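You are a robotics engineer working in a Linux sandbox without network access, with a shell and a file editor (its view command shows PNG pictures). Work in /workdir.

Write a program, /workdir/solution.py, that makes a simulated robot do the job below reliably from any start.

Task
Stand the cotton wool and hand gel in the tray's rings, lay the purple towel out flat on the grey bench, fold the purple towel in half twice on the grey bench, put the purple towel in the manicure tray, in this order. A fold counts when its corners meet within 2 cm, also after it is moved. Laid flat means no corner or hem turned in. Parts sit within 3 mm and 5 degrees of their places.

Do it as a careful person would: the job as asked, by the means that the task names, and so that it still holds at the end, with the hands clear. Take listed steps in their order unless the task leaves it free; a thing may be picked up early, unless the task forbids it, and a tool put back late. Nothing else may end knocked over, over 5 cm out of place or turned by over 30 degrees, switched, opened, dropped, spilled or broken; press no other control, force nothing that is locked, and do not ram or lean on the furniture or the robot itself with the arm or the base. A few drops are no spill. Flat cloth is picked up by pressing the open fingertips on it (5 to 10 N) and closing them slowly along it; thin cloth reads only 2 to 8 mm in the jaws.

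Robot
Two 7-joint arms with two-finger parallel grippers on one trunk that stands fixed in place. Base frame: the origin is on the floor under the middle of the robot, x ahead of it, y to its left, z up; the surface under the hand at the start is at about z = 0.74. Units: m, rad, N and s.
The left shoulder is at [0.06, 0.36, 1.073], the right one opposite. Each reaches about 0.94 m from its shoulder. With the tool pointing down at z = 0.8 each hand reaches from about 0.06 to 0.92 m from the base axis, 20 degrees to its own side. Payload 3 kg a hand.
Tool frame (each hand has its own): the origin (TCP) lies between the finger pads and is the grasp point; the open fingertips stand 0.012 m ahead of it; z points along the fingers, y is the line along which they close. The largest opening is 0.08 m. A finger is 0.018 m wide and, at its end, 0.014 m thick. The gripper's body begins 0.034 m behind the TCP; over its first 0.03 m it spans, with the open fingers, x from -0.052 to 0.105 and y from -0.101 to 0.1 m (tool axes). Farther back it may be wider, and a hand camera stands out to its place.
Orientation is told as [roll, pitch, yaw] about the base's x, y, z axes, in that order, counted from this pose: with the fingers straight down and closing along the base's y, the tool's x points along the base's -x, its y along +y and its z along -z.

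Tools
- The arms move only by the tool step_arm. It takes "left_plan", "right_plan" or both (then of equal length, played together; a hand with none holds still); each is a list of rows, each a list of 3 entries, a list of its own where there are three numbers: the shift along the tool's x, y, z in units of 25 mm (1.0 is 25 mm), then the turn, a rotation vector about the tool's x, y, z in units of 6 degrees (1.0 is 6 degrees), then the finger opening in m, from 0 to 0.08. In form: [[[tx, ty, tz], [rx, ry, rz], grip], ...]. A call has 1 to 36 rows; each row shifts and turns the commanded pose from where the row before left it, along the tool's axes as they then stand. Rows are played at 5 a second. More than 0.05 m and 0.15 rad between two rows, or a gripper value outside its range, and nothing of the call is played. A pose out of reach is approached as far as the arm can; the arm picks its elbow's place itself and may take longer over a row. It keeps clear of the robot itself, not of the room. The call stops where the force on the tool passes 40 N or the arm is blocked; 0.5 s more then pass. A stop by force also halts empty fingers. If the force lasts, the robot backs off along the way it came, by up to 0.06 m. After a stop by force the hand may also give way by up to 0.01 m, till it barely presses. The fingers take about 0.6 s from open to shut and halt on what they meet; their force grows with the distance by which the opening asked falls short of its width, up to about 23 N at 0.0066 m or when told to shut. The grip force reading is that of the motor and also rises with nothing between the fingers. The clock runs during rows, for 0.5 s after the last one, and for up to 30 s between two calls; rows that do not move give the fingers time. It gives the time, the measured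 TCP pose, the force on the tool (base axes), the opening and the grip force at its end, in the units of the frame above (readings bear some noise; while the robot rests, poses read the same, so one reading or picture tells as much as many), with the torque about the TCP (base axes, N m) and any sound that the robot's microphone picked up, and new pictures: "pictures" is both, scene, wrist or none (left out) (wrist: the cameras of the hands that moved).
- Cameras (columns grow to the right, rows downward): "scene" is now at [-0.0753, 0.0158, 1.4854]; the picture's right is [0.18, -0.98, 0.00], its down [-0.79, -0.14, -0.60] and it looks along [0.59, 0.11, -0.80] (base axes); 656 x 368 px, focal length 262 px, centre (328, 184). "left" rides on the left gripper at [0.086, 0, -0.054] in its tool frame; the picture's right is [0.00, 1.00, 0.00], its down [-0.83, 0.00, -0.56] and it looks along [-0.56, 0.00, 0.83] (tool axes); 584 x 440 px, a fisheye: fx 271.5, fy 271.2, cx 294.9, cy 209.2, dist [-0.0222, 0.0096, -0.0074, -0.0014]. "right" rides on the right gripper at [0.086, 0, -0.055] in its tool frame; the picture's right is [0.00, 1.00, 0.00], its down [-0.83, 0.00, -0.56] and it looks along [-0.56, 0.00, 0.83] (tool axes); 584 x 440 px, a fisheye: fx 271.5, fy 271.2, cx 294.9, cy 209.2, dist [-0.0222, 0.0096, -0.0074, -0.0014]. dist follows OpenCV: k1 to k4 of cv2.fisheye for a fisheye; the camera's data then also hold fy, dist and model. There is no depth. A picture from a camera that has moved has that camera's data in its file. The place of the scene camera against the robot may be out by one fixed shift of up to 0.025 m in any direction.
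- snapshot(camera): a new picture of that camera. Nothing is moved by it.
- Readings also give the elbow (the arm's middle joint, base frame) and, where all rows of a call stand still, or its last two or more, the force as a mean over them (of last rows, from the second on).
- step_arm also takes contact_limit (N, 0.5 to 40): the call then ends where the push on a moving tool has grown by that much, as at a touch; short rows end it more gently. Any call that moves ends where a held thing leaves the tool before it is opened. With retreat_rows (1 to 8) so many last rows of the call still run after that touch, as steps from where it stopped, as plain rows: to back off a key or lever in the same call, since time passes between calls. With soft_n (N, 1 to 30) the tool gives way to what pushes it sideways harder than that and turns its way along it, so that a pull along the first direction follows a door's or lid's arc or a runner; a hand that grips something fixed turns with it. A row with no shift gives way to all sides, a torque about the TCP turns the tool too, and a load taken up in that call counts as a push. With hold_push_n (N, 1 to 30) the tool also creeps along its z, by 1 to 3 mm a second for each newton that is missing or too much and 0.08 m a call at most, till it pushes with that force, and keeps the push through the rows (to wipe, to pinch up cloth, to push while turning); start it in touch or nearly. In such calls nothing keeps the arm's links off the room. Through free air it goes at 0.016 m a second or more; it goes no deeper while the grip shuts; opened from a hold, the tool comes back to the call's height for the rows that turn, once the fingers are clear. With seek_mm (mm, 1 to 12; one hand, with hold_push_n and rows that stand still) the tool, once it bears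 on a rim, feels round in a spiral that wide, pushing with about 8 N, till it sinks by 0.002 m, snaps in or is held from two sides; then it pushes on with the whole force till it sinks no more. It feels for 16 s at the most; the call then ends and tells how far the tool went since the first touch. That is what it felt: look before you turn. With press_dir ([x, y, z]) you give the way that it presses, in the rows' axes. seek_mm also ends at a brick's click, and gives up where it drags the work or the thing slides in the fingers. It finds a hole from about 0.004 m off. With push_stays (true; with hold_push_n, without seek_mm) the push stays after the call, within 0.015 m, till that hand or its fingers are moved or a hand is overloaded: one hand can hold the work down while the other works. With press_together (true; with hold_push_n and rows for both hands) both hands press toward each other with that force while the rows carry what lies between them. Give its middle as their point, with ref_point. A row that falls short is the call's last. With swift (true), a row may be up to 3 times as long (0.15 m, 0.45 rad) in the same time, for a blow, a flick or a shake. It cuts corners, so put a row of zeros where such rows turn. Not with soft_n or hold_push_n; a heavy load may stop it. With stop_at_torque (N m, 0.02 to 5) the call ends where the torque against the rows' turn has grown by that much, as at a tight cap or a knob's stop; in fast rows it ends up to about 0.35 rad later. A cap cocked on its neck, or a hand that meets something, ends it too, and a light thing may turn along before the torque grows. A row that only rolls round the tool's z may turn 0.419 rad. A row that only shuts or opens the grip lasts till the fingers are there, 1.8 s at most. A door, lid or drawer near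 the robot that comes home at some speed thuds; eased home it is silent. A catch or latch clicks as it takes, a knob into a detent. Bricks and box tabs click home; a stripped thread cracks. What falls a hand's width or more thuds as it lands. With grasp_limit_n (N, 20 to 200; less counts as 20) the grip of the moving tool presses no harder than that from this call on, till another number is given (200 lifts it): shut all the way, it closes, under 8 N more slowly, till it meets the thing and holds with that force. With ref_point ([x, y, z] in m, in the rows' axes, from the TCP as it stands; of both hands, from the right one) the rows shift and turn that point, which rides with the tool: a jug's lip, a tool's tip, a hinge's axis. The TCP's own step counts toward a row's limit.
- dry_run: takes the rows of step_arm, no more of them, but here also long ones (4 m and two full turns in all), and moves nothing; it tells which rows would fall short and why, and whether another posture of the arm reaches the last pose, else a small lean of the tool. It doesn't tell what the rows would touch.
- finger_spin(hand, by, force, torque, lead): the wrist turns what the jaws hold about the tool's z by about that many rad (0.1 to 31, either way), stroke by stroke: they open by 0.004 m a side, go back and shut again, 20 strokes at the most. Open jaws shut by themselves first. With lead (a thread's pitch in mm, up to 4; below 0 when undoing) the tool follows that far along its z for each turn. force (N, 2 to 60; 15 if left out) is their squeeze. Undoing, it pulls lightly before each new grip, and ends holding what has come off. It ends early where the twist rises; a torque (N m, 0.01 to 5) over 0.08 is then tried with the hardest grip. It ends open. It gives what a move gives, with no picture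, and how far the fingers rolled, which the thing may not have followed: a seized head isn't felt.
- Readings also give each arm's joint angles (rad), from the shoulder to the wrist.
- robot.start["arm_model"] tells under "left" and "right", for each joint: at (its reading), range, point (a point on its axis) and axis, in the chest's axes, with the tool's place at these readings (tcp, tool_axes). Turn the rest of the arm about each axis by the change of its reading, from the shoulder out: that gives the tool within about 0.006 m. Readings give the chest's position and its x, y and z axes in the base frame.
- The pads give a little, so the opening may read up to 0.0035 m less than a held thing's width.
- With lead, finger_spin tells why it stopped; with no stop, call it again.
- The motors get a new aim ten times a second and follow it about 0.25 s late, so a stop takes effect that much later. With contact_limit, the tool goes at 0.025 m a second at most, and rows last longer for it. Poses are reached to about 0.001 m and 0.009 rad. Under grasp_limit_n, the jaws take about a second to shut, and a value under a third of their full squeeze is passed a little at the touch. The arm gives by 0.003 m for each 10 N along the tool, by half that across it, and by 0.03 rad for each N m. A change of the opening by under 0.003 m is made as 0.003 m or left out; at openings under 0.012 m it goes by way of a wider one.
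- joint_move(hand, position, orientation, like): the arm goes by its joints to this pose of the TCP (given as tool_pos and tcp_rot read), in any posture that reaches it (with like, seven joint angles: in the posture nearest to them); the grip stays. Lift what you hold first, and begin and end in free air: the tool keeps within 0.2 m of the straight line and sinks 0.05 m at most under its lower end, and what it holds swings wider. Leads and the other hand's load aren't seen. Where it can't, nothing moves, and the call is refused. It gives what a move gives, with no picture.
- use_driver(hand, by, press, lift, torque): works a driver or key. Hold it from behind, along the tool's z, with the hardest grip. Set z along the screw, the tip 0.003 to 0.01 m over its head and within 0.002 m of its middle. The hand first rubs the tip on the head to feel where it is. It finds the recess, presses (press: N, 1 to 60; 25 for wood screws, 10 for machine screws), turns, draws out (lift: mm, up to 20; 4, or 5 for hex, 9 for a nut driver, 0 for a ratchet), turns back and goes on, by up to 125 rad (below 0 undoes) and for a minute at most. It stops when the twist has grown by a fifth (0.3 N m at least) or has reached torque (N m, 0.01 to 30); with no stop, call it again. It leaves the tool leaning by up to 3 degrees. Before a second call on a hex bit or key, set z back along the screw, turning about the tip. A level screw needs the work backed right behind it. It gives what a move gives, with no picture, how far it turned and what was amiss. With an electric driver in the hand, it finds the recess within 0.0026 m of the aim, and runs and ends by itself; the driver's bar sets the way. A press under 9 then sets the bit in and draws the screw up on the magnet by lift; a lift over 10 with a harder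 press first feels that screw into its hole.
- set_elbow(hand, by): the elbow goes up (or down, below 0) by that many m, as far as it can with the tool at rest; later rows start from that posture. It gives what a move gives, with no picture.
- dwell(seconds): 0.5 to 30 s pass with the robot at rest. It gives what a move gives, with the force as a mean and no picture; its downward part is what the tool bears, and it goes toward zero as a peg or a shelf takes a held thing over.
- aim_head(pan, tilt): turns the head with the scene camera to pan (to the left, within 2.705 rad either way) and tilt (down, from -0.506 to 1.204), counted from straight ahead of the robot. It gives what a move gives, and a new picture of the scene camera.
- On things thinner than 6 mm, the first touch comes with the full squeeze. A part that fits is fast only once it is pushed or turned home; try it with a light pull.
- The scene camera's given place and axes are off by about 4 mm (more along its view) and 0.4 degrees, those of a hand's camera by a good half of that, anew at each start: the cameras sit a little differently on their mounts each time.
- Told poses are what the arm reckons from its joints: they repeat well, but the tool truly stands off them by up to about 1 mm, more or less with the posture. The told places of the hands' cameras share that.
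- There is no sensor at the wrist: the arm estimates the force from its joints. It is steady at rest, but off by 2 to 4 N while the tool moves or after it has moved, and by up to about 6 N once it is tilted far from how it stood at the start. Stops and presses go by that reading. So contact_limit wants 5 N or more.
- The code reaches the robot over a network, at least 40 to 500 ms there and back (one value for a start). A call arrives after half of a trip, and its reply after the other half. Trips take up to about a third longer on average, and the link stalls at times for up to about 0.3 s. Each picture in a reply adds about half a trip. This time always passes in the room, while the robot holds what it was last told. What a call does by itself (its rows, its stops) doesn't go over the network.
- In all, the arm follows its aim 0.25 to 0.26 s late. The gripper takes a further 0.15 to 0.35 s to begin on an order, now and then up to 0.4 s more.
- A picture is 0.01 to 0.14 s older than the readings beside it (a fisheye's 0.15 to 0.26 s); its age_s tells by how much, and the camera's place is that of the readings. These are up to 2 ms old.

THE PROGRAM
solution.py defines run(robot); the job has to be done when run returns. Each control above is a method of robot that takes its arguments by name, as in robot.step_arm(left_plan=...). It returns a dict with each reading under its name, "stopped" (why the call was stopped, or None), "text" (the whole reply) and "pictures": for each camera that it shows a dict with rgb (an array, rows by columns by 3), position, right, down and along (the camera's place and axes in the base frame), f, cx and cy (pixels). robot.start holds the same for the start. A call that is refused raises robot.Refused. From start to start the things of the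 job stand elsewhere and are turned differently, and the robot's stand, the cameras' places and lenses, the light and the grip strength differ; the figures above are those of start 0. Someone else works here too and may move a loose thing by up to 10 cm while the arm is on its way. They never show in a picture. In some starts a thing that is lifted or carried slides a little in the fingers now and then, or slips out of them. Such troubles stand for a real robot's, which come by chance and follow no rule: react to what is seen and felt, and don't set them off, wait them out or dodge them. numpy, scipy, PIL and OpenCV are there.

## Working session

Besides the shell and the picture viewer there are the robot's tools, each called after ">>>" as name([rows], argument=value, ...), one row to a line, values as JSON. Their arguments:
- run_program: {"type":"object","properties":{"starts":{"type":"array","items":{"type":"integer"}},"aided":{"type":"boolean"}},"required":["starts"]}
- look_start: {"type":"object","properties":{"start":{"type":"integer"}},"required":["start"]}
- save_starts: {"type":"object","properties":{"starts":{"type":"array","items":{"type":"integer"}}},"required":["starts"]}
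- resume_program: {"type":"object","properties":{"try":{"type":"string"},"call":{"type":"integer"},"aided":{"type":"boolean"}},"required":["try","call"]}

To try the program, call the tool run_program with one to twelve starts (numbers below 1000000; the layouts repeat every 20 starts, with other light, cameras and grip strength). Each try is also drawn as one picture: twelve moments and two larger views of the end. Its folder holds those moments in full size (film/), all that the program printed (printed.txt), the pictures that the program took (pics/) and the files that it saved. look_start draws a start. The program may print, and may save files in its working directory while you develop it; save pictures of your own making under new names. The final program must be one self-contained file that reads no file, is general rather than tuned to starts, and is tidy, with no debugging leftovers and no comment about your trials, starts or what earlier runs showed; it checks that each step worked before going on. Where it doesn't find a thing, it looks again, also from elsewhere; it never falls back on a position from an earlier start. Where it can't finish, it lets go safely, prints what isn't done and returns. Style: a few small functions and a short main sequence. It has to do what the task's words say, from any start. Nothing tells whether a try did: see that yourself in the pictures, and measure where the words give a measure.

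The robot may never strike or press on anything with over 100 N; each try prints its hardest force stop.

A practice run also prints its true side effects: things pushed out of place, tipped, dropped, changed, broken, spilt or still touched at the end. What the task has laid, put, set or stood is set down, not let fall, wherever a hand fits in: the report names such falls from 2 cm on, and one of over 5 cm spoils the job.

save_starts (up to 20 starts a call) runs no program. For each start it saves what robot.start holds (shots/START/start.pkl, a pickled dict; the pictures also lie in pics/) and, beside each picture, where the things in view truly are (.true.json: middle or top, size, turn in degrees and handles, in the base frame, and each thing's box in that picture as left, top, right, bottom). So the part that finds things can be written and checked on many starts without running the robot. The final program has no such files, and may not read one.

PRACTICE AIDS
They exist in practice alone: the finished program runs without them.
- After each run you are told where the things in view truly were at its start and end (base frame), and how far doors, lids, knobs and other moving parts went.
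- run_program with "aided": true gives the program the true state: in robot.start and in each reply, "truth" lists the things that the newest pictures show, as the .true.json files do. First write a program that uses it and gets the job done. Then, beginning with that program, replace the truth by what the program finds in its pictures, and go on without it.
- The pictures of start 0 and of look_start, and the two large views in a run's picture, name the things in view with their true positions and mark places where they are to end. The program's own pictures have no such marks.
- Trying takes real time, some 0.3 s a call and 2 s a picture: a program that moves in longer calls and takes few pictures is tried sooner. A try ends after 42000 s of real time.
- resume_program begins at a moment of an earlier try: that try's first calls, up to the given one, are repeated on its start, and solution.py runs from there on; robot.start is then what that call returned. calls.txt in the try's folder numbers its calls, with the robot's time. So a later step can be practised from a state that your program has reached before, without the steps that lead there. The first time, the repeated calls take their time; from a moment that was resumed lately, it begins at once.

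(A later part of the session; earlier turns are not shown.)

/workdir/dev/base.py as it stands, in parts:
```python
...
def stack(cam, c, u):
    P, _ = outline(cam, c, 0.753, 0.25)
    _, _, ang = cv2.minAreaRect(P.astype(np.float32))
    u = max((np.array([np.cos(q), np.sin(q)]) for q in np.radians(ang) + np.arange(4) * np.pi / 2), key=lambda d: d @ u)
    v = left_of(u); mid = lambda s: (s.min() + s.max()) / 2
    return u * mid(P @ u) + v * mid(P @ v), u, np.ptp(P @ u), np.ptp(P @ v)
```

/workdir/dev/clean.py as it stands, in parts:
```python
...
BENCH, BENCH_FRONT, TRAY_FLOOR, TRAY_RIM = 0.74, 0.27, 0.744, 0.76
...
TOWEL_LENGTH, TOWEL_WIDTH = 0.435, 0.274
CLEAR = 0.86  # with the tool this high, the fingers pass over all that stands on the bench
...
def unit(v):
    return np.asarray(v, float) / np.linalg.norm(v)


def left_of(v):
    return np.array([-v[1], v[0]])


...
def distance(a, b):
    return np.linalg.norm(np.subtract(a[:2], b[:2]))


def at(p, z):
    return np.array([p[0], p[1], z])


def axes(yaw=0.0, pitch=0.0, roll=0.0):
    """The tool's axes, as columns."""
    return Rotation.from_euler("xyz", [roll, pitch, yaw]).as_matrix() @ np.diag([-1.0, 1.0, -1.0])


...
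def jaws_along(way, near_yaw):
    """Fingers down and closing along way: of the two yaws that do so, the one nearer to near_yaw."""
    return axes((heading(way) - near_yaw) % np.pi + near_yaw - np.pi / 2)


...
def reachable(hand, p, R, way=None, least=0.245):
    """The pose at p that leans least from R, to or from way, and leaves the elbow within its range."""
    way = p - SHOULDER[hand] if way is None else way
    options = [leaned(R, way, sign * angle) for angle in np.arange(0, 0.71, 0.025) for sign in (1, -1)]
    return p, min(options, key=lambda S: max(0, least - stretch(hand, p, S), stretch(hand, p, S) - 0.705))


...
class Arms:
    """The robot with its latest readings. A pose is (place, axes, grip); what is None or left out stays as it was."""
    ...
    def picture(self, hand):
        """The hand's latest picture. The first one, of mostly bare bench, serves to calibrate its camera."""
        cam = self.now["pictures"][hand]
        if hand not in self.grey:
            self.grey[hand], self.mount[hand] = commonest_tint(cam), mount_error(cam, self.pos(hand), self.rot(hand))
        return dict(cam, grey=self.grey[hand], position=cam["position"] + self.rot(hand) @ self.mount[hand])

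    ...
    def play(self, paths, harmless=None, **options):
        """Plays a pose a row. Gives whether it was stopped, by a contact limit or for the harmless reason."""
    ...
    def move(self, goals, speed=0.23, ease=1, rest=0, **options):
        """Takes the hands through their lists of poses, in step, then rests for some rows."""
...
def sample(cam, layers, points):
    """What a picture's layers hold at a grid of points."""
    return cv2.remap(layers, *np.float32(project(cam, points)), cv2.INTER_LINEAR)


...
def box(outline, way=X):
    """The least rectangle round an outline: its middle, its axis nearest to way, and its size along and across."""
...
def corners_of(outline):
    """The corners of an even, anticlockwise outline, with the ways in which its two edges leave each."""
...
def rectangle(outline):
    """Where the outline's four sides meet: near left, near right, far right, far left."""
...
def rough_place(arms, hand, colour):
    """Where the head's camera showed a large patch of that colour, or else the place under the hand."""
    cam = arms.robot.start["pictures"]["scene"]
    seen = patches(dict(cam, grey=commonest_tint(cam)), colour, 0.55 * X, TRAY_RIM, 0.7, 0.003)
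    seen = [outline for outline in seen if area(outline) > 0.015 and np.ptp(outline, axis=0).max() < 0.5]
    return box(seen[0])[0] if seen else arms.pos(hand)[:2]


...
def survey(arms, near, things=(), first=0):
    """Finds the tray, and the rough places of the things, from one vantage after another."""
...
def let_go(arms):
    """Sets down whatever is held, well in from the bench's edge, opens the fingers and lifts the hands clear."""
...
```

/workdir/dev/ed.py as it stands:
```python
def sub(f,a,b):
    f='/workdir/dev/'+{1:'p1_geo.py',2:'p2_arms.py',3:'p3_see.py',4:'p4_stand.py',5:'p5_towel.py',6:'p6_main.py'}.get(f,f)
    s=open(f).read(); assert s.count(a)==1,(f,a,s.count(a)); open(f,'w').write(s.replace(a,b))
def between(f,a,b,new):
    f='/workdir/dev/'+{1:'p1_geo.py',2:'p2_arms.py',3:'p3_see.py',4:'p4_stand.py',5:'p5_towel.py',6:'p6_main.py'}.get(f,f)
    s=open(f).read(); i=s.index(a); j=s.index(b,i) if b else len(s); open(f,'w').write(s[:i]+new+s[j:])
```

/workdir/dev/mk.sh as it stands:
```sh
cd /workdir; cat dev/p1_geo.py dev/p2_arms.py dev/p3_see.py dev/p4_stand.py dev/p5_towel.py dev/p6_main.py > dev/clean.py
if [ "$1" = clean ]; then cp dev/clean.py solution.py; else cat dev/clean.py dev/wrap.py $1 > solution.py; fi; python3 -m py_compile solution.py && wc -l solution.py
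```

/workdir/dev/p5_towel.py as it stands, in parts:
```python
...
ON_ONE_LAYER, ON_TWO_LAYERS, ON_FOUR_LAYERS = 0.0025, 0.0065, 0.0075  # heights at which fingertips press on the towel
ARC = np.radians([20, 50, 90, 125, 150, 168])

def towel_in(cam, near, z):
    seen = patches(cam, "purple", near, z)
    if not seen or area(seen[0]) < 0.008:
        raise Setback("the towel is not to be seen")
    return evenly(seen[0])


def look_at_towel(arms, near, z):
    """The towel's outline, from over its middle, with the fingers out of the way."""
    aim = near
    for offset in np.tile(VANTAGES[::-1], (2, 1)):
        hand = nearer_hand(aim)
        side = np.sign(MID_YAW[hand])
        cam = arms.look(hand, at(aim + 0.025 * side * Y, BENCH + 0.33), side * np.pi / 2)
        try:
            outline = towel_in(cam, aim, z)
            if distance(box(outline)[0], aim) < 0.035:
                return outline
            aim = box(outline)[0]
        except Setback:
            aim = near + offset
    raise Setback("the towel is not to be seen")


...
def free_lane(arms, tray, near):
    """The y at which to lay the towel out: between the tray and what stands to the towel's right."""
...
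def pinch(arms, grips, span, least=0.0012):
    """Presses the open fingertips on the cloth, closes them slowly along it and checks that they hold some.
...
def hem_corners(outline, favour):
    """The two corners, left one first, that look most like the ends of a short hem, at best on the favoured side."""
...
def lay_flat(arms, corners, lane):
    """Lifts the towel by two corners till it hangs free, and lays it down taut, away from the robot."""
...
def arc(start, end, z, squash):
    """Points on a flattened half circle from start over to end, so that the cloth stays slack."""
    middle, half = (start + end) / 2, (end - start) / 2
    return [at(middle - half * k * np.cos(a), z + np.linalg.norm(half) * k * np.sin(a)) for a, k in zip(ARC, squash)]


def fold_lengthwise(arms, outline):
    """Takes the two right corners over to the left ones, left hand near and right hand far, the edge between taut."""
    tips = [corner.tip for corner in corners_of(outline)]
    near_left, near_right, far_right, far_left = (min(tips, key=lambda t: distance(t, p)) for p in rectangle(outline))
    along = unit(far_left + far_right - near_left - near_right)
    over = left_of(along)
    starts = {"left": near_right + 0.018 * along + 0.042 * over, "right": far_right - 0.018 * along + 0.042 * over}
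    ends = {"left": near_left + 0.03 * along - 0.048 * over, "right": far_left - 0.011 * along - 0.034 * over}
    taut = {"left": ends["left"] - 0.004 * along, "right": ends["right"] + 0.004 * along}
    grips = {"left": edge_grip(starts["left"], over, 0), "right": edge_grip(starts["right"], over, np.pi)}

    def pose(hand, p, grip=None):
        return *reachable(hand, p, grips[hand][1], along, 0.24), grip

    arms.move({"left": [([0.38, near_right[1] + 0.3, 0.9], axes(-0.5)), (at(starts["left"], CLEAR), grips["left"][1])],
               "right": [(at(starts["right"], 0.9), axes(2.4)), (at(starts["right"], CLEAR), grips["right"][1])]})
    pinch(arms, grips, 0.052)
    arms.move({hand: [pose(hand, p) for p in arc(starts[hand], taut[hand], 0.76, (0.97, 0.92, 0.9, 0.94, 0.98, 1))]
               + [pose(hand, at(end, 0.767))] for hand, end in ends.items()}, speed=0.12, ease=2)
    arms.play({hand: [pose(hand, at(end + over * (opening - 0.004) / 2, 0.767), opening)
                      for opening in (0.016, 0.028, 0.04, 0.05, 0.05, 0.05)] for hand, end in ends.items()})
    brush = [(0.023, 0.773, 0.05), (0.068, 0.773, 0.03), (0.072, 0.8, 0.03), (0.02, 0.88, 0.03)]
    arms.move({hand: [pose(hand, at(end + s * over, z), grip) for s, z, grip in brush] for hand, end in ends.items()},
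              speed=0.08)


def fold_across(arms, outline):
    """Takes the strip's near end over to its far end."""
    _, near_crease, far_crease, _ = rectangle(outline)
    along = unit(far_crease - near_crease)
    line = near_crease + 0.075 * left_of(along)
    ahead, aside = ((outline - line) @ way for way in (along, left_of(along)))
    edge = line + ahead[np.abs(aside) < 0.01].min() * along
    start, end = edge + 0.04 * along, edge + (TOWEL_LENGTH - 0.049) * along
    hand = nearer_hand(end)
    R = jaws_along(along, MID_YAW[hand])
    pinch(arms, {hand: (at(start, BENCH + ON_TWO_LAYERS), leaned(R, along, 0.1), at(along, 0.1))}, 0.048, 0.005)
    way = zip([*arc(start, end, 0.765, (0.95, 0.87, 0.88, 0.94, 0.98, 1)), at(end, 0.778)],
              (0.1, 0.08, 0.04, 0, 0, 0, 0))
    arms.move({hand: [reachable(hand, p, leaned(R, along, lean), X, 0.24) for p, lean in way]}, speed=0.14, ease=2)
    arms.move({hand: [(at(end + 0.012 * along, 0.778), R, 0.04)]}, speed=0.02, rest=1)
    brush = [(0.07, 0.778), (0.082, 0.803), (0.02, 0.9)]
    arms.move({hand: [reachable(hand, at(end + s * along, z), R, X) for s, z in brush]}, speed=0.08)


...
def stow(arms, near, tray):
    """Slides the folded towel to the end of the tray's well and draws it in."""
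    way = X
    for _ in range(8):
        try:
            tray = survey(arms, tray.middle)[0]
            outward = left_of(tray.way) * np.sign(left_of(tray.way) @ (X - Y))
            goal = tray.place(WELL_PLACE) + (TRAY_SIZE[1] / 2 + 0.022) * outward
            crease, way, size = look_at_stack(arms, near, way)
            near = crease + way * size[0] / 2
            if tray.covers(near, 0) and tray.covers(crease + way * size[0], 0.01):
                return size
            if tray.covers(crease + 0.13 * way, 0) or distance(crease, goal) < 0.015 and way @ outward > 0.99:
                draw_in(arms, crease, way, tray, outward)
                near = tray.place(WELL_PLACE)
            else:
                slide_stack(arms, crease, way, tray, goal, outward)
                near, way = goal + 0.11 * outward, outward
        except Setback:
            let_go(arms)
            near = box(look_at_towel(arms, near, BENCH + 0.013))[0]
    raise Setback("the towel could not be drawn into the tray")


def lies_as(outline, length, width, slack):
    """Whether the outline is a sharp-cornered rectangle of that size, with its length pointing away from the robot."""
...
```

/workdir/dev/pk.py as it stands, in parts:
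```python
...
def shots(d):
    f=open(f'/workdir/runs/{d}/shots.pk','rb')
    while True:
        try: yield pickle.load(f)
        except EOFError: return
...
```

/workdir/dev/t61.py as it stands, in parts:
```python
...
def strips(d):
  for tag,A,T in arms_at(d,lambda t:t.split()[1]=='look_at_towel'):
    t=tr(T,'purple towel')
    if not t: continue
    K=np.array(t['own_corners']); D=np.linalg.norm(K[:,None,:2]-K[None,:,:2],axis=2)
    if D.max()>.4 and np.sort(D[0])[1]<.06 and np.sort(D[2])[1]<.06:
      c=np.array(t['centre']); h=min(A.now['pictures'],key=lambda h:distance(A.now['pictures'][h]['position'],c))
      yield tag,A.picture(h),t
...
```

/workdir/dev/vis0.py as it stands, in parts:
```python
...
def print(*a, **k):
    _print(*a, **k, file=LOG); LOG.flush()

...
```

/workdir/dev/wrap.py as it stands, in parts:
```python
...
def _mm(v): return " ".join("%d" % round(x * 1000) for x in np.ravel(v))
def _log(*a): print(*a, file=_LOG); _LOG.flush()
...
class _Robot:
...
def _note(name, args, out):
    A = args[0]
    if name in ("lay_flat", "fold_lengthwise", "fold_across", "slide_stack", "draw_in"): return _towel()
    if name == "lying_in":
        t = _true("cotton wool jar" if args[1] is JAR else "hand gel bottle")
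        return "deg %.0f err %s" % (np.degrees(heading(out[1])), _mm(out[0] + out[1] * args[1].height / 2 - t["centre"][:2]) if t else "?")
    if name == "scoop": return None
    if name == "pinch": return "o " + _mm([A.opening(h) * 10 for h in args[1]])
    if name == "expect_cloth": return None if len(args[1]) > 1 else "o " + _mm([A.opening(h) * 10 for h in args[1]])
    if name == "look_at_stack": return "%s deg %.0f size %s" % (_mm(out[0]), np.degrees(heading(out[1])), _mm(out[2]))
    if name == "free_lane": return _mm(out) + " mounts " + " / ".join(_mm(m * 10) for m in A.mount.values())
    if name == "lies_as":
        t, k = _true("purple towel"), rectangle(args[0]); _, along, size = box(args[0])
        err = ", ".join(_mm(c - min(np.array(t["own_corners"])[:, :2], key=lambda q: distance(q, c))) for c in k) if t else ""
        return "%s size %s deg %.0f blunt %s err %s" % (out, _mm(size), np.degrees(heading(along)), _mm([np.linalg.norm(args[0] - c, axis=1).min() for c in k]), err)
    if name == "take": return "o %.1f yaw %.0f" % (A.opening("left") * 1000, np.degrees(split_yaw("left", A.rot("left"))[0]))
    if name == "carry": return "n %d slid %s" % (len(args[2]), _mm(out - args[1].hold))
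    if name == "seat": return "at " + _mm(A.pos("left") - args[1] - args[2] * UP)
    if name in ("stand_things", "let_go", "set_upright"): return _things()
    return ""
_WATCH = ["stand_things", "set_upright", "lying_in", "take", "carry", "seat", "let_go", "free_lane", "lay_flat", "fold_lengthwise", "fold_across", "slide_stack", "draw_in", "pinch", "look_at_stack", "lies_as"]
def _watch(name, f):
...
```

View /workdir/dev/v.png

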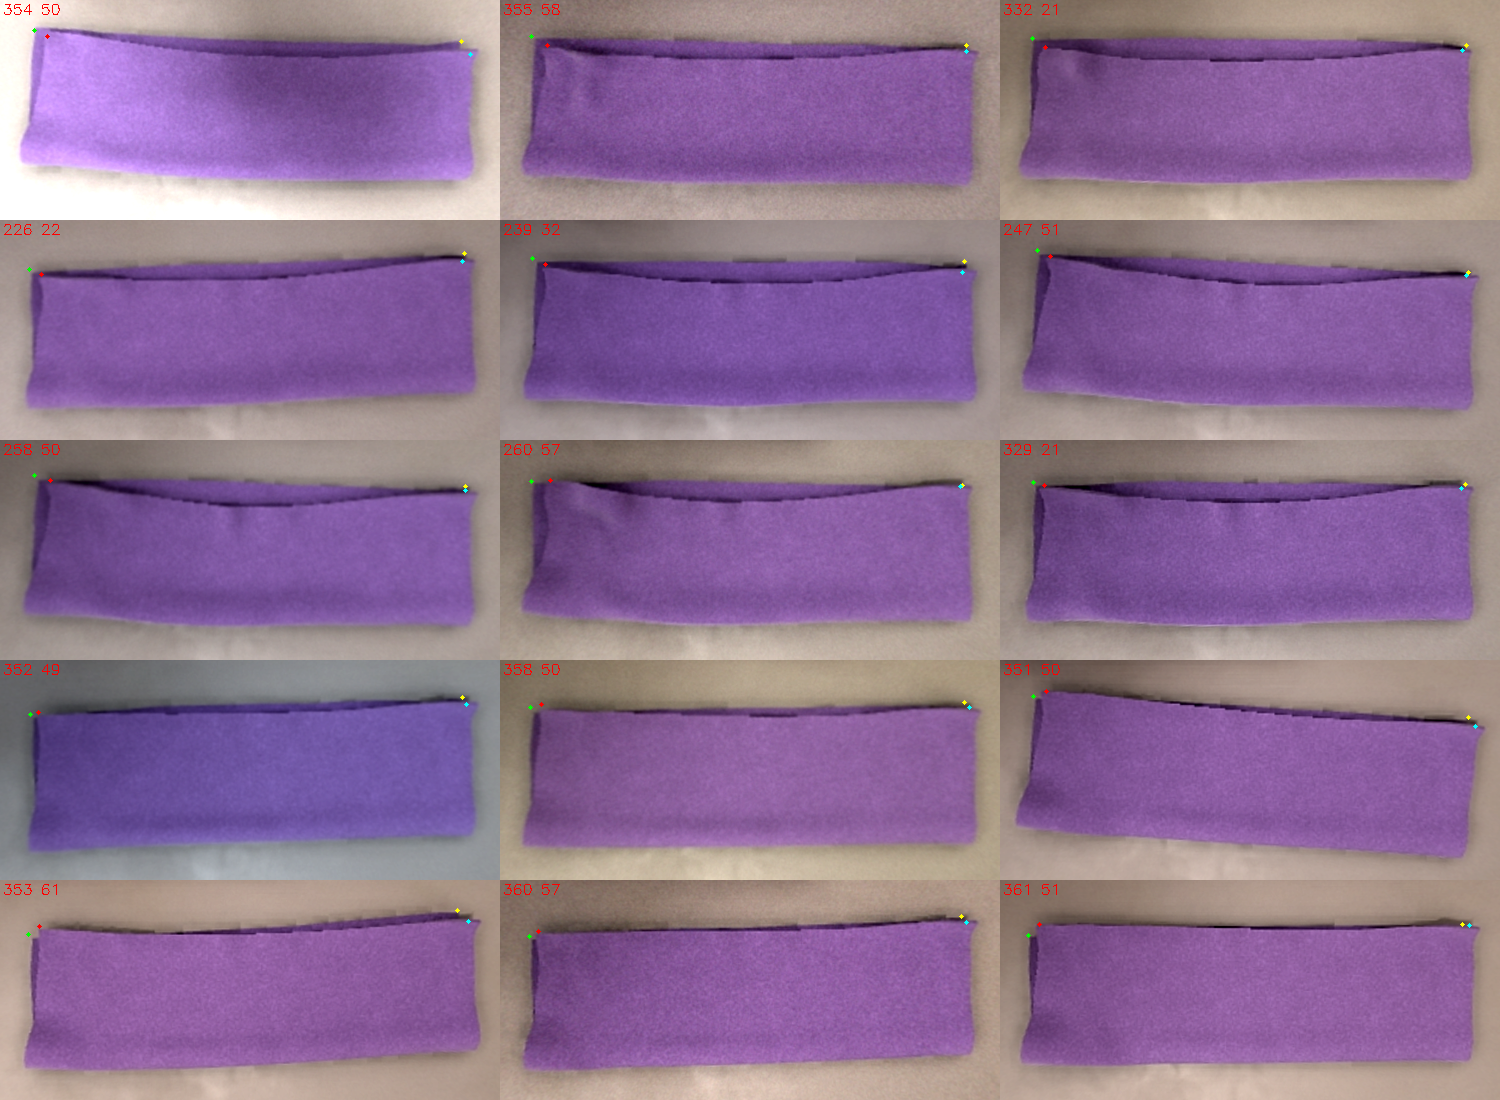

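```bash
cd /workdir; cat > dev/t62.py <<'E'
import sys,glob,os
__name__='x'
exec(open('/workdir/dev/t61.py').read())
def lag(cam, outline):
    near_left, _, _, far_left = rectangle(outline)
    along = unit(far_left - near_left)
    spots = np.stack(np.mgrid[0:0.05:0.001, -0.04:0.04:0.002], -1)
    points = (near_left + far_left) / 2 + spots @ [-left_of(along), along]
    light = sample(cam, cam["rgb"], np.insert(points, 2, BENCH + 0.007, -1)).mean(axis=(1, 2))
    rise = light[4:] / light[:-4]
    return spots[np.argmax(rise) + 2, 0, 0], rise.max()
out=[]
for d in sorted(glob.glob('/workdir/runs/0[234]*')):
    d=os.path.basename(d)
    if not '029'<=d[:3] or d[:3] in('032','040') or not os.path.exists(f'/workdir/runs/{d}/shots.pk'): continue
    try:
      for tag,cam,t in list(strips(d))[:1]:
        o=towel_in(cam,np.array(t['centre'][:2]),BENCH+.007); K=np.array(t['own_corners'])[:,:2]; al=box(o)[1]
        l,r=lag(cam,o); n=(K[0]-K[1])@np.array([al,left_of(al)]).T*1000
        out.append((round(l*1000),d[-3:],round(r,2),*np.round(n).astype(int)))
    except Exception as e: print(d,e)
print(' | '.join('%d %s r%.2f n%d,%d'%o for o in sorted(out)))
E
python3 dev/t62.py; grep -n -A14 "def unfold" dev/x8.py
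```

```text
2 221 r1.75 n7,3 | 2 314 r1.55 n12,8 | 3 240 r2.30 n12,8 | 3 301 r1.64 n9,8 | 3 306 r1.63 n11,8 | 3 323 r1.30 n5,10 | 3 337 r1.54 n10,10 | 3 361 r2.46 n11,11 | 4 297 r1.56 n11,8 | 4 303 r1.31 n14,6 | 4 357 r1.48 n10,3 | 4 359 r1.48 n11,6 | 4 360 r1.61 n9,5 | 4 362 r1.52 n9,5 | 5 246 r1.41 n9,4 | 5 263 r1.39 n13,9 | 5 300 r1.72 n13,8 | 5 304 r1.51 n10,9 | 5 345 r1.47 n9,11 | 5 351 r1.51 n13,6 | 6 236 r1.54 n8,6 | 6 243 r1.37 n10,5 | 6 248 r1.68 n12,8 | 6 250 r1.47 n11,7 | 6 305 r1.37 n16,8 | 6 305 r1.38 n16,8 | 6 305 r1.38 n16,8 | 6 305 r1.38 n16,8 | 6 305 r1.38 n16,8 | 6 307 r1.34 n11,6 | 6 328 r1.55 n9,1 | 6 334 r1.26 n12,5 | 6 340 r1.49 n12,6 | 6 343 r1.25 n10,8 | 7 242 r1.34 n15,8 | 7 252 r1.42 n10,4 | 7 253 r1.46 n9,1 | 7 256 r1.40 n13,5 | 7 302 r1.41 n11,5 | 7 326 r1.40 n9,8 | 7 330 r1.35 n16,10 | 7 333 r1.54 n11,5 | 7 350 r1.46 n9,6 | 7 353 r1.52 n11,8 | 7 356 r1.46 n11,6 | 8 251 r1.38 n13,12 | 8 254 r1.22 n12,6 | 8 262 r1.45 n12,3 | 8 298 r1.47 n13,10 | 8 321 r1.44 n13,6 | 8 324 r1.39 n10,7 | 8 325 r1.33 n14,4 | 8 352 r1.31 n8,2 | 8 358 r1.36 n11,3 | 9 223 r1.24 n13,2 | 9 320 r1.35 n8,3 | 10 225 r1.58 n9,2 | 10 237 r1.50 n11,5 | 10 244 r1.62 n12,4 | 10 245 r1.30 n13,8 | 10 261 r1.54 n11,8 | 10 299 r1.48 n9,-1 | 10 322 r1.36 n9,1 | 10 331 r1.79 n9,-1 | 10 336 r1.46 n10,3 | 10 338 r1.43 n10,3 | 11 222 r1.45 n10,3 | 11 241 r1.45 n13,3 | 11 327 r1.47 n8,1 | 12 238 r1.56 n10,2 | 12 249 r1.48 n12,3 | 12 255 r1.41 n15,2 | 12 335 r1.55 n14,5 | 13 227 r1.46 n12,5 | 14 224 r1.61 n9,0 | 15 220 r1.61 n13,-6 | 16 226 r1.41 n12,-5 | 16 354 r1.28 n13,-6 | 16 355 r1.46 n16,-10 | 17 339 r1.32 n13,0 | 19 259 r1.27 n13,1 | 19 260 r1.38 n19,2 | 19 329 r1.63 n11,-3 | 21 239 r1.53 n13,-6 | 21 247 r1.53 n13,-5 | 21 332 r1.47 n13,-9 | 23 258 r1.50 n16,-4
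21:def unfold(arms, hand, along):
22-    K = _K(); edge = K[0, :2] - 0.048 * left_of(along) - 0.002 * along
23-    start, end = edge - 0.04 * along, edge - (TOWEL_LENGTH - 0.04) * along
24-    R = jaws_along(along, MID_YAW[hand])
25-    pinch(arms, {hand: (at(start, BENCH + 0.0155), leaned(R, -along, 0.0), at(-along, 0.0))}, 0.05, 0.003); o = arms.opening(hand)
26-    arms.move({hand: [reachable(hand, p, R, X, 0.24) for p in [*arc(start, end, 0.765, (0.95, 0.9, 0.92, 0.97, 1, 1)), at(end, 0.768)]]}, speed=0.16, ease=2)
27-    arms.move({hand: [(at(end - 0.012 * along, 0.768), None, 0.04)]}, speed=0.03, rest=1)
28-    arms.move({hand: [reachable(hand, at(end - s * along, z), R, X) for s, z in [(0.06, 0.768), (0.065, 0.8), (0.0, 0.88)]]}, speed=0.1)
29-    _log("UNFOLD o %d" % (o * 1e4), _towel())
30-def cycles(arms, near, first, count):
31-    for k in range(count):
32-        outline = look_at_towel(arms, near, BENCH + 0.007); K = _K(); near = box(outline)[0]
33-        if not lies_as(outline, TOWEL_LENGTH, TOWEL_WIDTH / 2, 0.03) or distance(K[0], K[1]) > 0.025 or distance(K[2], K[3]) > 0.025: return
34-        name = list(VARS)[(first + k) % len(VARS)]
35-        hand, along, note = fold2(arms, outline, **VARS[name])
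```

```bash
cd /workdir; cp dev/parts_a/p5_towel.py dev/p5_towel.py; python3 - <<'E'
exec(open('/workdir/dev/ed.py').read())
between(5,'def fold_lengthwise','def fold_across','''def turn_over(arms, starts, ends, over, under, lands):
    """Pinches a long edge near both its ends, the left hand near and the right hand far, and lays it down at ends.

    What lies under the edge is that thick at first, and as thick as lands where the edge comes down.
    """
    along = unit(starts["right"] - starts["left"])

    def pose(hand, p, grip=None):
        return *reachable(hand, p, jaws_along(over, np.pi * (hand == "right")), along, 0.24), grip

    arms.move({"left": [([0.38, starts["left"][1] + 0.26, 0.9], axes(-0.5)), pose("left", at(starts["left"], CLEAR))],
               "right": [reachable("right", at(starts["right"], 0.9), axes(2.4)),
                         pose("right", at(starts["right"], CLEAR))]})
    pinch(arms, {hand: (*pose(hand, at(start, BENCH + under + ON_ONE_LAYER))[:2], at(over, 0))
                 for hand, start in starts.items()}, 0.052)
    low = 0.763 + lands
    arms.move({hand: [pose(hand, p) for p in arc(starts[hand], end, 0.76, (0.97, 0.92, 0.9, 0.94, 0.98, 1))]
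               + [pose(hand, at(end, low))] for hand, end in ends.items()}, speed=0.12, ease=2)
    arms.play({hand: [pose(hand, at(end + over * (opening - 0.004) / 2, low), opening)
                      for opening in (0.016, 0.028, 0.04, 0.05, 0.05, 0.05)] for hand, end in ends.items()})
    brush = [(0.023, low + 0.006, 0.05), (0.068, low + 0.006, 0.03), (0.072, 0.8, 0.03), (0.02, 0.88, 0.03)]
    arms.move({hand: [pose(hand, at(end + s * over, z), grip) for s, z, grip in brush] for hand, end in ends.items()},
              speed=0.08)


def fold_lengthwise(arms, outline):
    """Takes the two right corners over to the left ones."""
    tips = [corner.tip for corner in corners_of(outline)]
    near_left, near_right, far_right, far_left = (min(tips, key=lambda t: distance(t, p)) for p in rectangle(outline))
    along = unit(far_left + far_right - near_left - near_right)
    over = left_of(along)
    starts = {"left": near_right + 0.018 * along + 0.042 * over, "right": far_right - 0.018 * along + 0.042 * over}
    ends = {"left": near_left + 0.028 * along - 0.048 * over, "right": far_left - 0.011 * along - 0.035 * over}
    turn_over(arms, starts, ends, over, 0.0, 0.004)


def unfold(arms, outline):
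    """Takes the strip's top layer back to the right."""
    near_left, _, _, far_left = rectangle(outline)
    along = unit(far_left - near_left)
    over = -left_of(along)
    starts = {"left": near_left + 0.032 * along + 0.045 * over, "right": far_left - 0.018 * along + 0.045 * over}
    ends = {"left": starts["left"] + 0.195 * over - 0.01 * along, "right": starts["right"] + 0.195 * over}
    turn_over(arms, starts, ends, over, UNDER, 0.0)


def shortfall(cam, outline):
    """How far the top layer's edge, told by its shadow, lies in from the strip's left side, halfway along."""
    near_left, _, _, far_left = rectangle(outline)
    along = unit(far_left - near_left)
    spots = np.stack(np.mgrid[0:0.05:0.001, -0.04:0.04:0.002], -1)
    points = (near_left + far_left) / 2 + spots @ [-left_of(along), along]
    light = sample(cam, cam["rgb"], np.insert(points, 2, BENCH + 0.007, -1)).mean(axis=(1, 2))
    return spots[np.argmax(light[4:] / light[:-4]) + 2, 0, 0]


''')
sub(5,"ARC = np","UNDER = 0.007\nARC = np")
sub(5,'''    """The towel's outline, from over its middle, with the fingers out of the way."""''','''    """The towel's outline, from over its middle, with the fingers out of the way. Also the picture."""''')
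sub(5,'''                return outline
''','''                return outline, cam
''')
sub(5,"near = box(look_at_towel(arms, near, BENCH + 0.013))[0]","near = box(look_at_towel(arms, near, BENCH + 0.013)[0])[0]")
sub(6,"outline = look_at_towel(","outline, cam = look_at_towel(")
sub('wrap.py','"fold_lengthwise", "fold_across", "slide_stack", "draw_in"): return','"fold_lengthwise", "unfold", "fold_across", "slide_stack", "draw_in"): return')
sub('wrap.py','"lay_flat", "fold_lengthwise", "fold_across", "slide_stack", "draw_in", "pinch"','"lay_flat", "fold_lengthwise", "unfold", "shortfall", "fold_across", "slide_stack", "draw_in", "pinch"')
sub('wrap.py','''    if name == "scoop": return None''','''    if name == "shortfall": return _mm(out)''')
E
cat > dev/x9.py <<'E'
def _layout(robot): return int(round(sum(robot.start["left_tool_pos"]) * 1e4))
def run(robot):
    global UNDER
    try:
        arms = Arms(_Robot(robot)); tray = survey(arms, rough_place(arms, "left", "pink"))[0]; near = rough_place(arms, "right", "purple"); lane = free_lane(arms, tray, near)
        done, k = 0, _layout(robot)
        for attempt in range(12):
            try:
                outline, cam = look_at_towel(arms, near, BENCH + 0.005); near = box(outline)[0]
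                if done == 3: lies_as(outline, TOWEL_LENGTH, TOWEL_WIDTH, 0.013); break
                if lies_as(outline, TOWEL_LENGTH, TOWEL_WIDTH, 0.013):
                    fold_lengthwise(arms, outline); near = near + 0.068 * Y
                    outline, cam = look_at_towel(arms, near, BENCH + 0.007); near = box(outline)[0]
                    if not lies_as(outline, TOWEL_LENGTH, TOWEL_WIDTH / 2, 0.03): break
                    shortfall(cam, outline); UNDER = (0.006, 0.008, 0.010)[(k + done) % 3]; _log("UNDER", UNDER); done += 1
                    unfold(arms, outline); near = near - 0.068 * Y
                else:
                    lay_flat(arms, hem_corners(outline, X if attempt % 2 else -X), lane); near = np.array([0.54, lane])
            except Setback: let_go(arms)
    except Exception: _log(_tb.format_exc())
E
sh dev/mk.sh dev/x9.py
```

```text
985 solution.py
```

>>> run_program(starts=[363,364,365,366,373,374], aided=true)

```text
start 363: the program ran to its end; ended at 176 s after 66 calls; force stops 0; side effects: none; picture: runs/042_start363/film.png
truly, at the start (base frame, m): manicure tray middle [0.504, 0.308, 0.75], turned -96.0 degrees; cotton wool jar middle [0.5, 0.556, 0.774], turned -74.0 degrees; hand gel bottle middle [0.411, 0.505, 0.784], turned -104.0 degrees; purple towel middle [0.499, -0.025, 0.761], its own corners [[0.56, 0.004, 0.743], [0.517, 0.081, 0.743], [0.413, 0.075, 0.745], [0.415, -0.188, 0.753]], 33% lying open; grey bench top [0.647, -0.26, 0.74], turned 90.0 degrees; manicure tray top [0.5, 0.265, 0.744], turned 84.0 degrees; black powder jar middle [0.546, -0.34, 0.761], turned -90.0 degrees
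truly, at the end (base frame, m): manicure tray middle [0.504, 0.308, 0.75], turned -96.0 degrees; cotton wool jar middle [0.5, 0.556, 0.774], turned -74.0 degrees; hand gel bottle middle [0.411, 0.505, 0.784], turned -104.0 degrees; purple towel middle [0.534, -0.079, 0.743], its own corners [[0.315, -0.204, 0.754], [0.326, 0.068, 0.748], [0.757, 0.04, 0.743], [0.741, -0.234, 0.743]], 99% lying open; grey bench top [0.647, -0.26, 0.74], turned 90.0 degrees; manicure tray top [0.5, 0.265, 0.744], turned 84.0 degrees; black powder jar middle [0.546, -0.34, 0.761], turned -90.0 degrees; yellow powder jar middle [0.611, -0.34, 0.761], turned -90.0 degrees; green lacquer bottle middle [0.676, -0.34, 0.774], turned -90.0 degrees

start 364: the program ran to its end; ended at 193 s after 66 calls; force stops 0; side effects: none; picture: runs/042_start364/film.png
truly, at the start (base frame, m): manicure tray middle [0.477, 0.251, 0.75], turned -93.0 degrees; cotton wool jar middle [0.539, 0.506, 0.774], turned -76.0 degrees; hand gel bottle middle [0.425, 0.469, 0.784], turned -102.0 degrees; purple towel middle [0.506, -0.052, 0.761], its own corners [[0.56, -0.017, 0.743], [0.492, 0.046, 0.743], [0.395, 0.027, 0.748], [0.457, -0.232, 0.75]], 33% lying open; grey bench top [0.647, -0.31, 0.74], turned 90.0 degrees; manicure tray top [0.475, 0.208, 0.744], turned 87.0 degrees; black powder jar middle [0.546, -0.39, 0.761], turned -90.0 degrees; yellow powder jar middle [0.611, -0.39, 0.761], turned -90.0 degrees
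truly, at the end (base frame, m): manicure tray middle [0.477, 0.251, 0.75], turned -93.0 degrees; cotton wool jar middle [0.539, 0.506, 0.774], turned -76.0 degrees; hand gel bottle middle [0.425, 0.469, 0.784], turned -102.0 degrees; purple towel middle [0.538, -0.189, 0.744], its own corners [[0.375, -0.376, 0.761], [0.301, -0.12, 0.747], [0.725, -0.015, 0.743], [0.766, -0.288, 0.743]], 94% lying open; grey bench top [0.647, -0.31, 0.74], turned 90.0 degrees; manicure tray top [0.475, 0.208, 0.744], turned 87.0 degrees; black powder jar middle [0.546, -0.39, 0.761], turned -90.0 degrees; yellow powder jar middle [0.611, -0.39, 0.761], turned -90.0 degrees; green lacquer bottle middle [0.676, -0.39, 0.774], turned -90.0 degrees; purple powder jar middle [0.546, -0.455, 0.761], turned -90.0 degrees; red lacquer bottle middle [0.741, -0.39, 0.774], turned -90.0 degrees; beige powder jar middle [0.611, -0.455, 0.761], turned -90.0 degrees

start 365: the program ran to its end; ended at 164 s after 65 calls; force stops 0; side effects: none; picture: runs/042_start365/film.png
truly, at the start (base frame, m): manicure tray middle [0.454, 0.253, 0.75], turned -174.0 degrees; cotton wool jar middle [0.509, 0.51, 0.774], turned -90.0 degrees; hand gel bottle middle [0.419, 0.483, 0.784], turned -100.0 degrees; purple towel middle [0.456, -0.128, 0.76], its own corners [[0.514, -0.091, 0.743], [0.459, -0.02, 0.743], [0.356, -0.043, 0.744], [0.396, -0.303, 0.752]], 34% lying open; grey bench top [0.647, -0.31, 0.74], turned 90.0 degrees; manicure tray top [0.41, 0.248, 0.744], turned 6.0 degrees; yellow powder jar middle [0.611, -0.39, 0.761], turned -90.0 degrees; green lacquer bottle middle [0.676, -0.39, 0.774], turned -90.0 degrees; black powder jar middle [0.546, -0.39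, 0.761], turned -90.0 degrees; red lacquer bottle middle [0.741, -0.39, 0.774], turned -90.0 degrees; beige powder jar middle [0.611, -0.455, 0.761], turned -90.0 degrees; orange lacquer bottle middle [0.676, -0.455, 0.774], turned -90.0 degrees; purple powder jar middle [0.546, -0.455, 0.761], turned -90.0 degrees; blue lacquer bottle middle [0.741, -0.455, 0.774], turned -90.0 degrees; stepped side middle [0.639, -0.519, 0.801], turned -90.0 degrees; slotted block middle [0.639, -0.545, 0.748], turned -90.0 degrees
truly, at the end (base frame, m): manicure tray middle [0.454, 0.253, 0.75], turned -174.0 degrees; cotton wool jar middle [0.509, 0.51, 0.774], turned -90.0 degrees; hand gel bottle middle [0.419, 0.483, 0.784], turned -100.0 degrees; purple towel middle [0.541, -0.068, 0.746], its own corners [[0.329, -0.009, 0.749], [0.321, -0.012, 0.744], [0.755, -0.003, 0.743], [0.761, -0.015, 0.762]], 51% lying open; grey bench top [0.647, -0.31, 0.74], turned 90.0 degrees; manicure tray top [0.41, 0.248, 0.744], turned 6.0 degrees

start 366: the program ran to its end; ended at 180 s after 69 calls; force stops 0; side effects: none; picture: runs/042_start366/film.png
truly, at the start (base frame, m): manicure tray middle [0.557, 0.162, 0.75], turned -89.0 degrees; cotton wool jar middle [0.534, 0.402, 0.774], turned -88.0 degrees; hand gel bottle middle [0.409, 0.374, 0.784], turned -86.0 degrees; purple towel middle [0.527, -0.268, 0.761], its own corners [[0.584, -0.23, 0.743], [0.516, -0.168, 0.743], [0.412, -0.191, 0.761], [0.474, -0.444, 0.753]], 33% lying open; grey bench top [0.647, -0.41, 0.74], turned 90.0 degrees; manicure tray top [0.557, 0.119, 0.744], turned 91.0 degrees; black powder jar middle [0.546, -0.49, 0.761], turned -90.0 degrees; yellow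 powder jar middle [0.611, -0.49, 0.761], turned -90.0 degrees; purple powder jar middle [0.546, -0.555, 0.761], turned -90.0 degrees; green lacquer bottle middle [0.676, -0.49, 0.774], turned -90.0 degrees; beige powder jar middle [0.611, -0.555, 0.761], turned -90.0 degrees; orange lacquer bottle middle [0.676, -0.555, 0.774], turned -90.0 degrees; red lacquer bottle middle [0.741, -0.49, 0.774], turned -90.0 degrees; stepped side middle [0.639, -0.619, 0.801], turned -90.0 degrees
truly, at the end (base frame, m): manicure tray middle [0.557, 0.162, 0.75], turned -89.0 degrees; cotton wool jar middle [0.534, 0.402, 0.774], turned -88.0 degrees; hand gel bottle middle [0.409, 0.374, 0.784], turned -86.0 degrees; purple towel middle [0.539, -0.238, 0.743], its own corners [[0.334, -0.382, 0.758], [0.318, -0.114, 0.744], [0.748, -0.097, 0.743], [0.76, -0.37, 0.743]], 99% lying open; grey bench top [0.647, -0.41, 0.74], turned 90.0 degrees; manicure tray top [0.557, 0.119, 0.744], turned 91.0 degrees; black powder jar middle [0.546, -0.49, 0.761], turned -90.0 degrees; yellow powder jar middle [0.611, -0.49, 0.761], turned -90.0 degrees; green lacquer bottle middle [0.676, -0.49, 0.774], turned -90.0 degrees

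start 373: the program ran to its end; ended at 174 s after 66 calls; force stops 0; side effects: none; picture: runs/042_start373/film.png
truly, at the start (base frame, m): manicure tray middle [0.433, 0.147, 0.75], turned -92.0 degrees; cotton wool jar middle [0.545, 0.399, 0.774], turned -103.0 degrees; hand gel bottle middle [0.41, 0.385, 0.784], turned -84.0 degrees; purple towel middle [0.547, -0.261, 0.76], its own corners [[0.598, -0.215, 0.743], [0.527, -0.156, 0.743], [0.436, -0.192, 0.76], [0.516, -0.443, 0.753]], 33% lying open; grey bench top [0.647, -0.41, 0.74], turned 90.0 degrees; manicure tray top [0.432, 0.104, 0.744], turned 88.0 degrees; black powder jar middle [0.546, -0.49, 0.761], turned -90.0 degrees; yellow powder jar middle [0.611, -0.49, 0.761], turned -90.0 degrees; purple powder jar middle [0.546, -0.555, 0.761], turned -90.0 degrees; green lacquer bottle middle [0.676, -0.49, 0.774], turned -90.0 degrees; beige powder jar middle [0.611, -0.555, 0.761], turned -90.0 degrees; orange lacquer bottle middle [0.676, -0.555, 0.774], turned -90.0 degrees; red lacquer bottle middle [0.741, -0.49, 0.774], turned -90.0 degrees; stepped side middle [0.639, -0.619, 0.801], turned -90.0 degrees; blue lacquer bottle middle [0.741, -0.555, 0.774], turned -90.0 degrees
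truly, at the end (base frame, m): manicure tray middle [0.433, 0.147, 0.75], turned -92.0 degrees; cotton wool jar middle [0.545, 0.399, 0.774], turned -103.0 degrees; hand gel bottle middle [0.41, 0.385, 0.784], turned -84.0 degrees; purple towel middle [0.545, -0.192, 0.747], its own corners [[0.331, -0.136, 0.751], [0.327, -0.127, 0.744], [0.762, -0.137, 0.743], [0.762, -0.143, 0.762]], 50% lying open; grey bench top [0.647, -0.41, 0.74], turned 90.0 degrees; manicure tray top [0.432, 0.104, 0.744], turned 88.0 degrees; black powder jar middle [0.546, -0.49, 0.761], turned -90.0 degrees

start 374: the program ran to its end; ended at 197 s after 66 calls; force stops 0; side effects: none; picture: runs/042_start374/film.png
truly, at the start (base frame, m): manicure tray middle [0.492, 0.364, 0.75], turned -87.0 degrees; cotton wool jar middle [0.521, 0.597, 0.774], turned -116.0 degrees; hand gel bottle middle [0.422, 0.596, 0.784], turned -74.0 degrees; purple towel middle [0.518, 0.023, 0.762], its own corners [[0.58, 0.05, 0.743], [0.525, 0.125, 0.743], [0.426, 0.116, 0.744], [0.433, -0.142, 0.753]], 35% lying open; grey bench top [0.647, -0.21, 0.74], turned 90.0 degrees; manicure tray top [0.494, 0.321, 0.744], turned 93.0 degrees; green lacquer bottle middle [0.676, -0.29, 0.774], turned -90.0 degrees; yellow powder jar middle [0.611, -0.29, 0.761], turned -90.0 degrees; red lacquer bottle middle [0.741, -0.29, 0.774], turned -90.0 degrees; black powder jar middle [0.546, -0.29, 0.761], turned -90.0 degrees; orange lacquer bottle middle [0.676, -0.355, 0.774], turned -90.0 degrees; beige powder jar middle [0.611, -0.355, 0.761], turned -90.0 degrees; blue lacquer bottle middle [0.741, -0.355, 0.774], turned -90.0 degrees
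truly, at the end (base frame, m): manicure tray middle [0.492, 0.364, 0.75], turned -87.0 degrees; cotton wool jar middle [0.521, 0.597, 0.774], turned -116.0 degrees; hand gel bottle middle [0.422, 0.596, 0.784], turned -74.0 degrees; purple towel middle [0.56, -0.045, 0.743], its own corners [[0.371, -0.207, 0.752], [0.331, 0.062, 0.745], [0.763, 0.102, 0.743], [0.783, -0.168, 0.743]], 97% lying open; grey bench top [0.647, -0.21, 0.74], turned 90.0 degrees; manicure tray top [0.494, 0.321, 0.744], turned 93.0 degrees; black powder jar middle [0.546, -0.29, 0.761], turned -90.0 degrees; yellow powder jar middle [0.611, -0.29, 0.761], turned -90.0 degrees; green lacquer bottle middle [0.676, -0.29, 0.774], turned -90.0 degrees; red lacquer bottle middle [0.741, -0.29, 0.774], turned -90.0 degrees
```

```bash
cd /workdir; for d in runs/042_*; do echo "== $d"; tail -n +6 $d/log.txt | sed -E 's/ blunt.*//; s/ d01 .*MAX [0-9]+//; s/^[0-9]+ [0-9]+s //; s/fold_lengthwise/F1/; s/lies_as/LA/' | cut -c1-110 | tr '\n' ';' | sed 's/;pinch/\n pinch/g'; echo; done
```

```text
== runs/042_start363
pinch o 43 43;F1 open 0.52 top 25 z 21 5 3 21 | 339 101 rel -12 -3, 422 -26, 426 -29;LA True size 457 140 deg -4;shortfall 10;UNDER 0.006
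 pinch o 43 32;unfold open 0.98 top 12 z 3 6 3 3 | 315 -175 rel 12 265, 446 245, 424 -30;LA True size 438 277 deg -4
 pinch o 49 46;F1 open 0.51 top 28 z 6 5 3 21 | 339 107 rel -6 -9, 423 -43, 423 -42;LA True size 455 144 deg -6;shortfall 3;UNDER 0.008
 pinch o 41 27;unfold open 0.99 top 13 z 11 7 3 3 | 308 -190 rel 23 271, 452 241, 424 -34;LA True size 437 281 deg -4
 pinch o 38 46;F1 open 0.52 top 25 z 13 7 3 22 | 337 64 rel -10 11, 424 -12, 427 -18;LA True size 457 143 deg -2;shortfall 18;UNDER 0.01
 pinch o 38 27;unfold open 0.99 top 16 z 14 8 3 3 | 315 -204 rel 11 272, 442 244, 426 -30;LA True size 437 280 deg -4;
== runs/042_start364
pinch o 52 41;F1 open 0.52 top 24 z 14 6 3 22 | 312 -5 rel -6 -4, 427 32, 431 29;LA True size 454 139 deg 5;shortfall 3;UNDER 0.006
 pinch o 42 31;unfold open 0.99 top 10 z 6 7 3 4 | 324 -303 rel -25 268, 406 318, 422 46;LA True size 436 279 deg 6
 pinch o 43 42;F1 open 0.52 top 24 z 10 5 3 22 | 304 -41 rel -7 -4, 424 57, 426 51;LA True size 454 141 deg 8;shortfall 10;UNDER 0.008
 pinch o 35 25;unfold open 1.00 top 9 z 3 6 3 3 | 341 -333 rel -40 274, 389 331, 422 60;LA True size 434 283 deg 8
 pinch o 43 43;F1 open 0.51 top 25 z 9 5 3 22 | 308 -63 rel -7 -8, 422 58, 424 56;LA True size 452 143 deg 8;shortfall 9;UNDER 0.01
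 pinch o 25 25;unfold open 0.94 top 29 z 21 7 3 3 | 375 -376 rel -74 256, 350 361, 391 88;LA False size 434 289 deg 13;
== runs/042_start365
pinch o 45 42;F1 open 0.52 top 24 z 9 4 3 21 | 332 7 rel -10 -2, 422 14, 426 7;LA True size 455 138 deg 2;shortfall 10;UNDER 0.008
 pinch o 45 29;unfold open 1.00 top 16 z 16 4 3 3 | 332 -269 rel -9 271, 423 276, 427 2;LA True size 436 280 deg 1
 pinch o 34 43;F1 open 0.52 top 23 z 9 4 3 22 | 330 -8 rel -8 -3, 422 16, 427 14;LA True size 452 141 deg 3;shortfall 8;UNDER 0.01;  44 pinch SETBACK the towel is not in the fingers;  44 unfold SETBACK the towel is not in the fingers;let_go cot(509 510 774 t0) han(419 483 784 t0) man(454 253 750 t0);LA False size 455 148 deg 1;let_go cot(509 510 774 t0) han(419 483 784 t0) man(454 253 750 t0);LA False size 454 148 deg 1;let_go cot(509 510 774 t0) han(419 483 784 t0) man(454 253 750 t0);LA False size 454 147 deg 1;let_go cot(509 510 774 t0) han(419 483 784 t0) man(454 253 750 t0);LA False size 454 147 deg 1;let_go cot(509 510 774 t0) han(419 483 784 t0) man(454 253 750 t0);LA False size 455 147 deg 1;let_go cot(509 510 774 t0) han(419 483 784 t0) man(454 253 750 t0);LA False size 454 147 deg 1;let_go cot(509 510 774 t0) han(419 483 784 t0) man(454 253 750 t0);LA False size 455 147 deg 1;let_go cot(509 510 774 t0) han(419 483 784 t0) man(454 253 750 t0);LA False size 454 147 deg 1;let_go cot(509 510 774 t0) han(419 483 784 t0) man(454 253 750 t0);LA False size 455 147 deg 1;let_go cot(509 510 774 t0) han(419 483 784 t0) man(454 253 750 t0);
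== runs/042_start366
pinch o 46 42;F1 open 0.52 top 23 z 10 4 3 23 | 327 -80 rel -8 -3, 425 24, 428 18;LA True size 454 138 deg 4;shortfall 12;UNDER 0.006
 pinch o 35 42;unfold open 1.00 top 7 z 3 4 3 3 | 338 -359 rel -18 273, 412 297, 429 25;LA True size 437 277 deg 3
 pinch o 48 43;F1 open 0.52 top 21 z 9 4 3 21 | 328 -87 rel -8 -2, 423 25, 424 22;LA True size 450 139 deg 4;shortfall 10;UNDER 0.008
 pinch o 43 36;unfold open 1.00 top 14 z 14 4 3 4 | 332 -366 rel -13 272, 419 288, 428 14;LA True size 436 279 deg 3
 pinch o 34 43;F1 open 0.51 top 25 z 8 3 3 21 | 325 -105 rel -8 -4, 426 19, 426 20;LA True size 451 141 deg 3;shortfall 7;UNDER 0.01
 pinch o 39 29;  REACH 65 unfold ['left hand out of reach, approached as far as the arm can: row 5 (row 5: the arm is stretch;  65 unfold SETBACK a pose is out of reach;  REACH 67 let_go ['left hand out of reach, approached as far as the arm can: row 5 (row 5: the arm would meet;let_go cot(534 402 774 t0) han(409 374 784 t0) man(557 162 750 t0);LA True size 435 280 deg 3;
== runs/042_start373
pinch o 42 42;F1 open 0.50 top 25 z 9 4 3 21 | 336 -76 rel -15 -12, 420 -5, 430 -12;LA True size 459 140 deg -1;shortfall 6;UNDER 0.006
 pinch o 39 36;unfold open 1.00 top 10 z 3 4 3 3 | 332 -362 rel -12 266, 422 279, 424 2;LA True size 439 277 deg -0
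 pinch o 42 45;F1 open 0.50 top 28 z 6 4 3 21 | 332 -90 rel -6 -8, 428 -12, 427 -2;LA True size 454 141 deg -1;shortfall 2;UNDER 0.008
 pinch o 39 56;unfold open 0.99 top 12 z 10 5 3 3 | 333 -390 rel -7 270, 427 274, 425 2;LA True size 434 281 deg 0
 pinch o 34 42;F1 open 0.50 top 24 z 10 4 3 22 | 333 -131 rel -7 4, 428 12, 427 11;LA True size 450 145 deg 1;shortfall 12;UNDER 0.01;  62 pinch SETBACK the towel is not in the fingers;  62 unfold SETBACK the towel is not in the fingers;let_go cot(545 399 774 t0) han(410 385 784 t0) man(433 147 750 t0);LA False size 451 152 deg -1;
== runs/042_start374
pinch o 42 42;F1 open 0.50 top 25 z 12 4 3 20 | 329 127 rel -7 -14, 426 3, 431 4;LA True size 453 141 deg 1;shortfall 3;UNDER 0.006
 pinch o 31 34;unfold open 0.99 top 8 z 3 5 3 4 | 340 -157 rel -13 273, 419 287, 430 15;LA True size 439 276 deg 2
 pinch o 45 45;F1 open 0.51 top 26 z 12 4 3 21 | 336 110 rel -9 -6, 424 22, 431 22;LA True size 457 140 deg 4;shortfall 4;UNDER 0.008
 pinch o 28 42;unfold open 0.98 top 13 z 3 4 3 5 | 347 -181 rel -17 274, 419 294, 426 21;LA True size 436 279 deg 3
 pinch o 42 53;F1 open 0.51 top 26 z 12 4 3 20 | 340 86 rel -10 -4, 424 27, 427 28;LA True size 455 139 deg 4;shortfall 6;UNDER 0.01
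 pinch o 25 31;unfold open 0.97 top 23 z 12 5 3 3 | 371 -207 rel -40 269, 392 309, 412 39;LA False size 432 287 deg 6;
```

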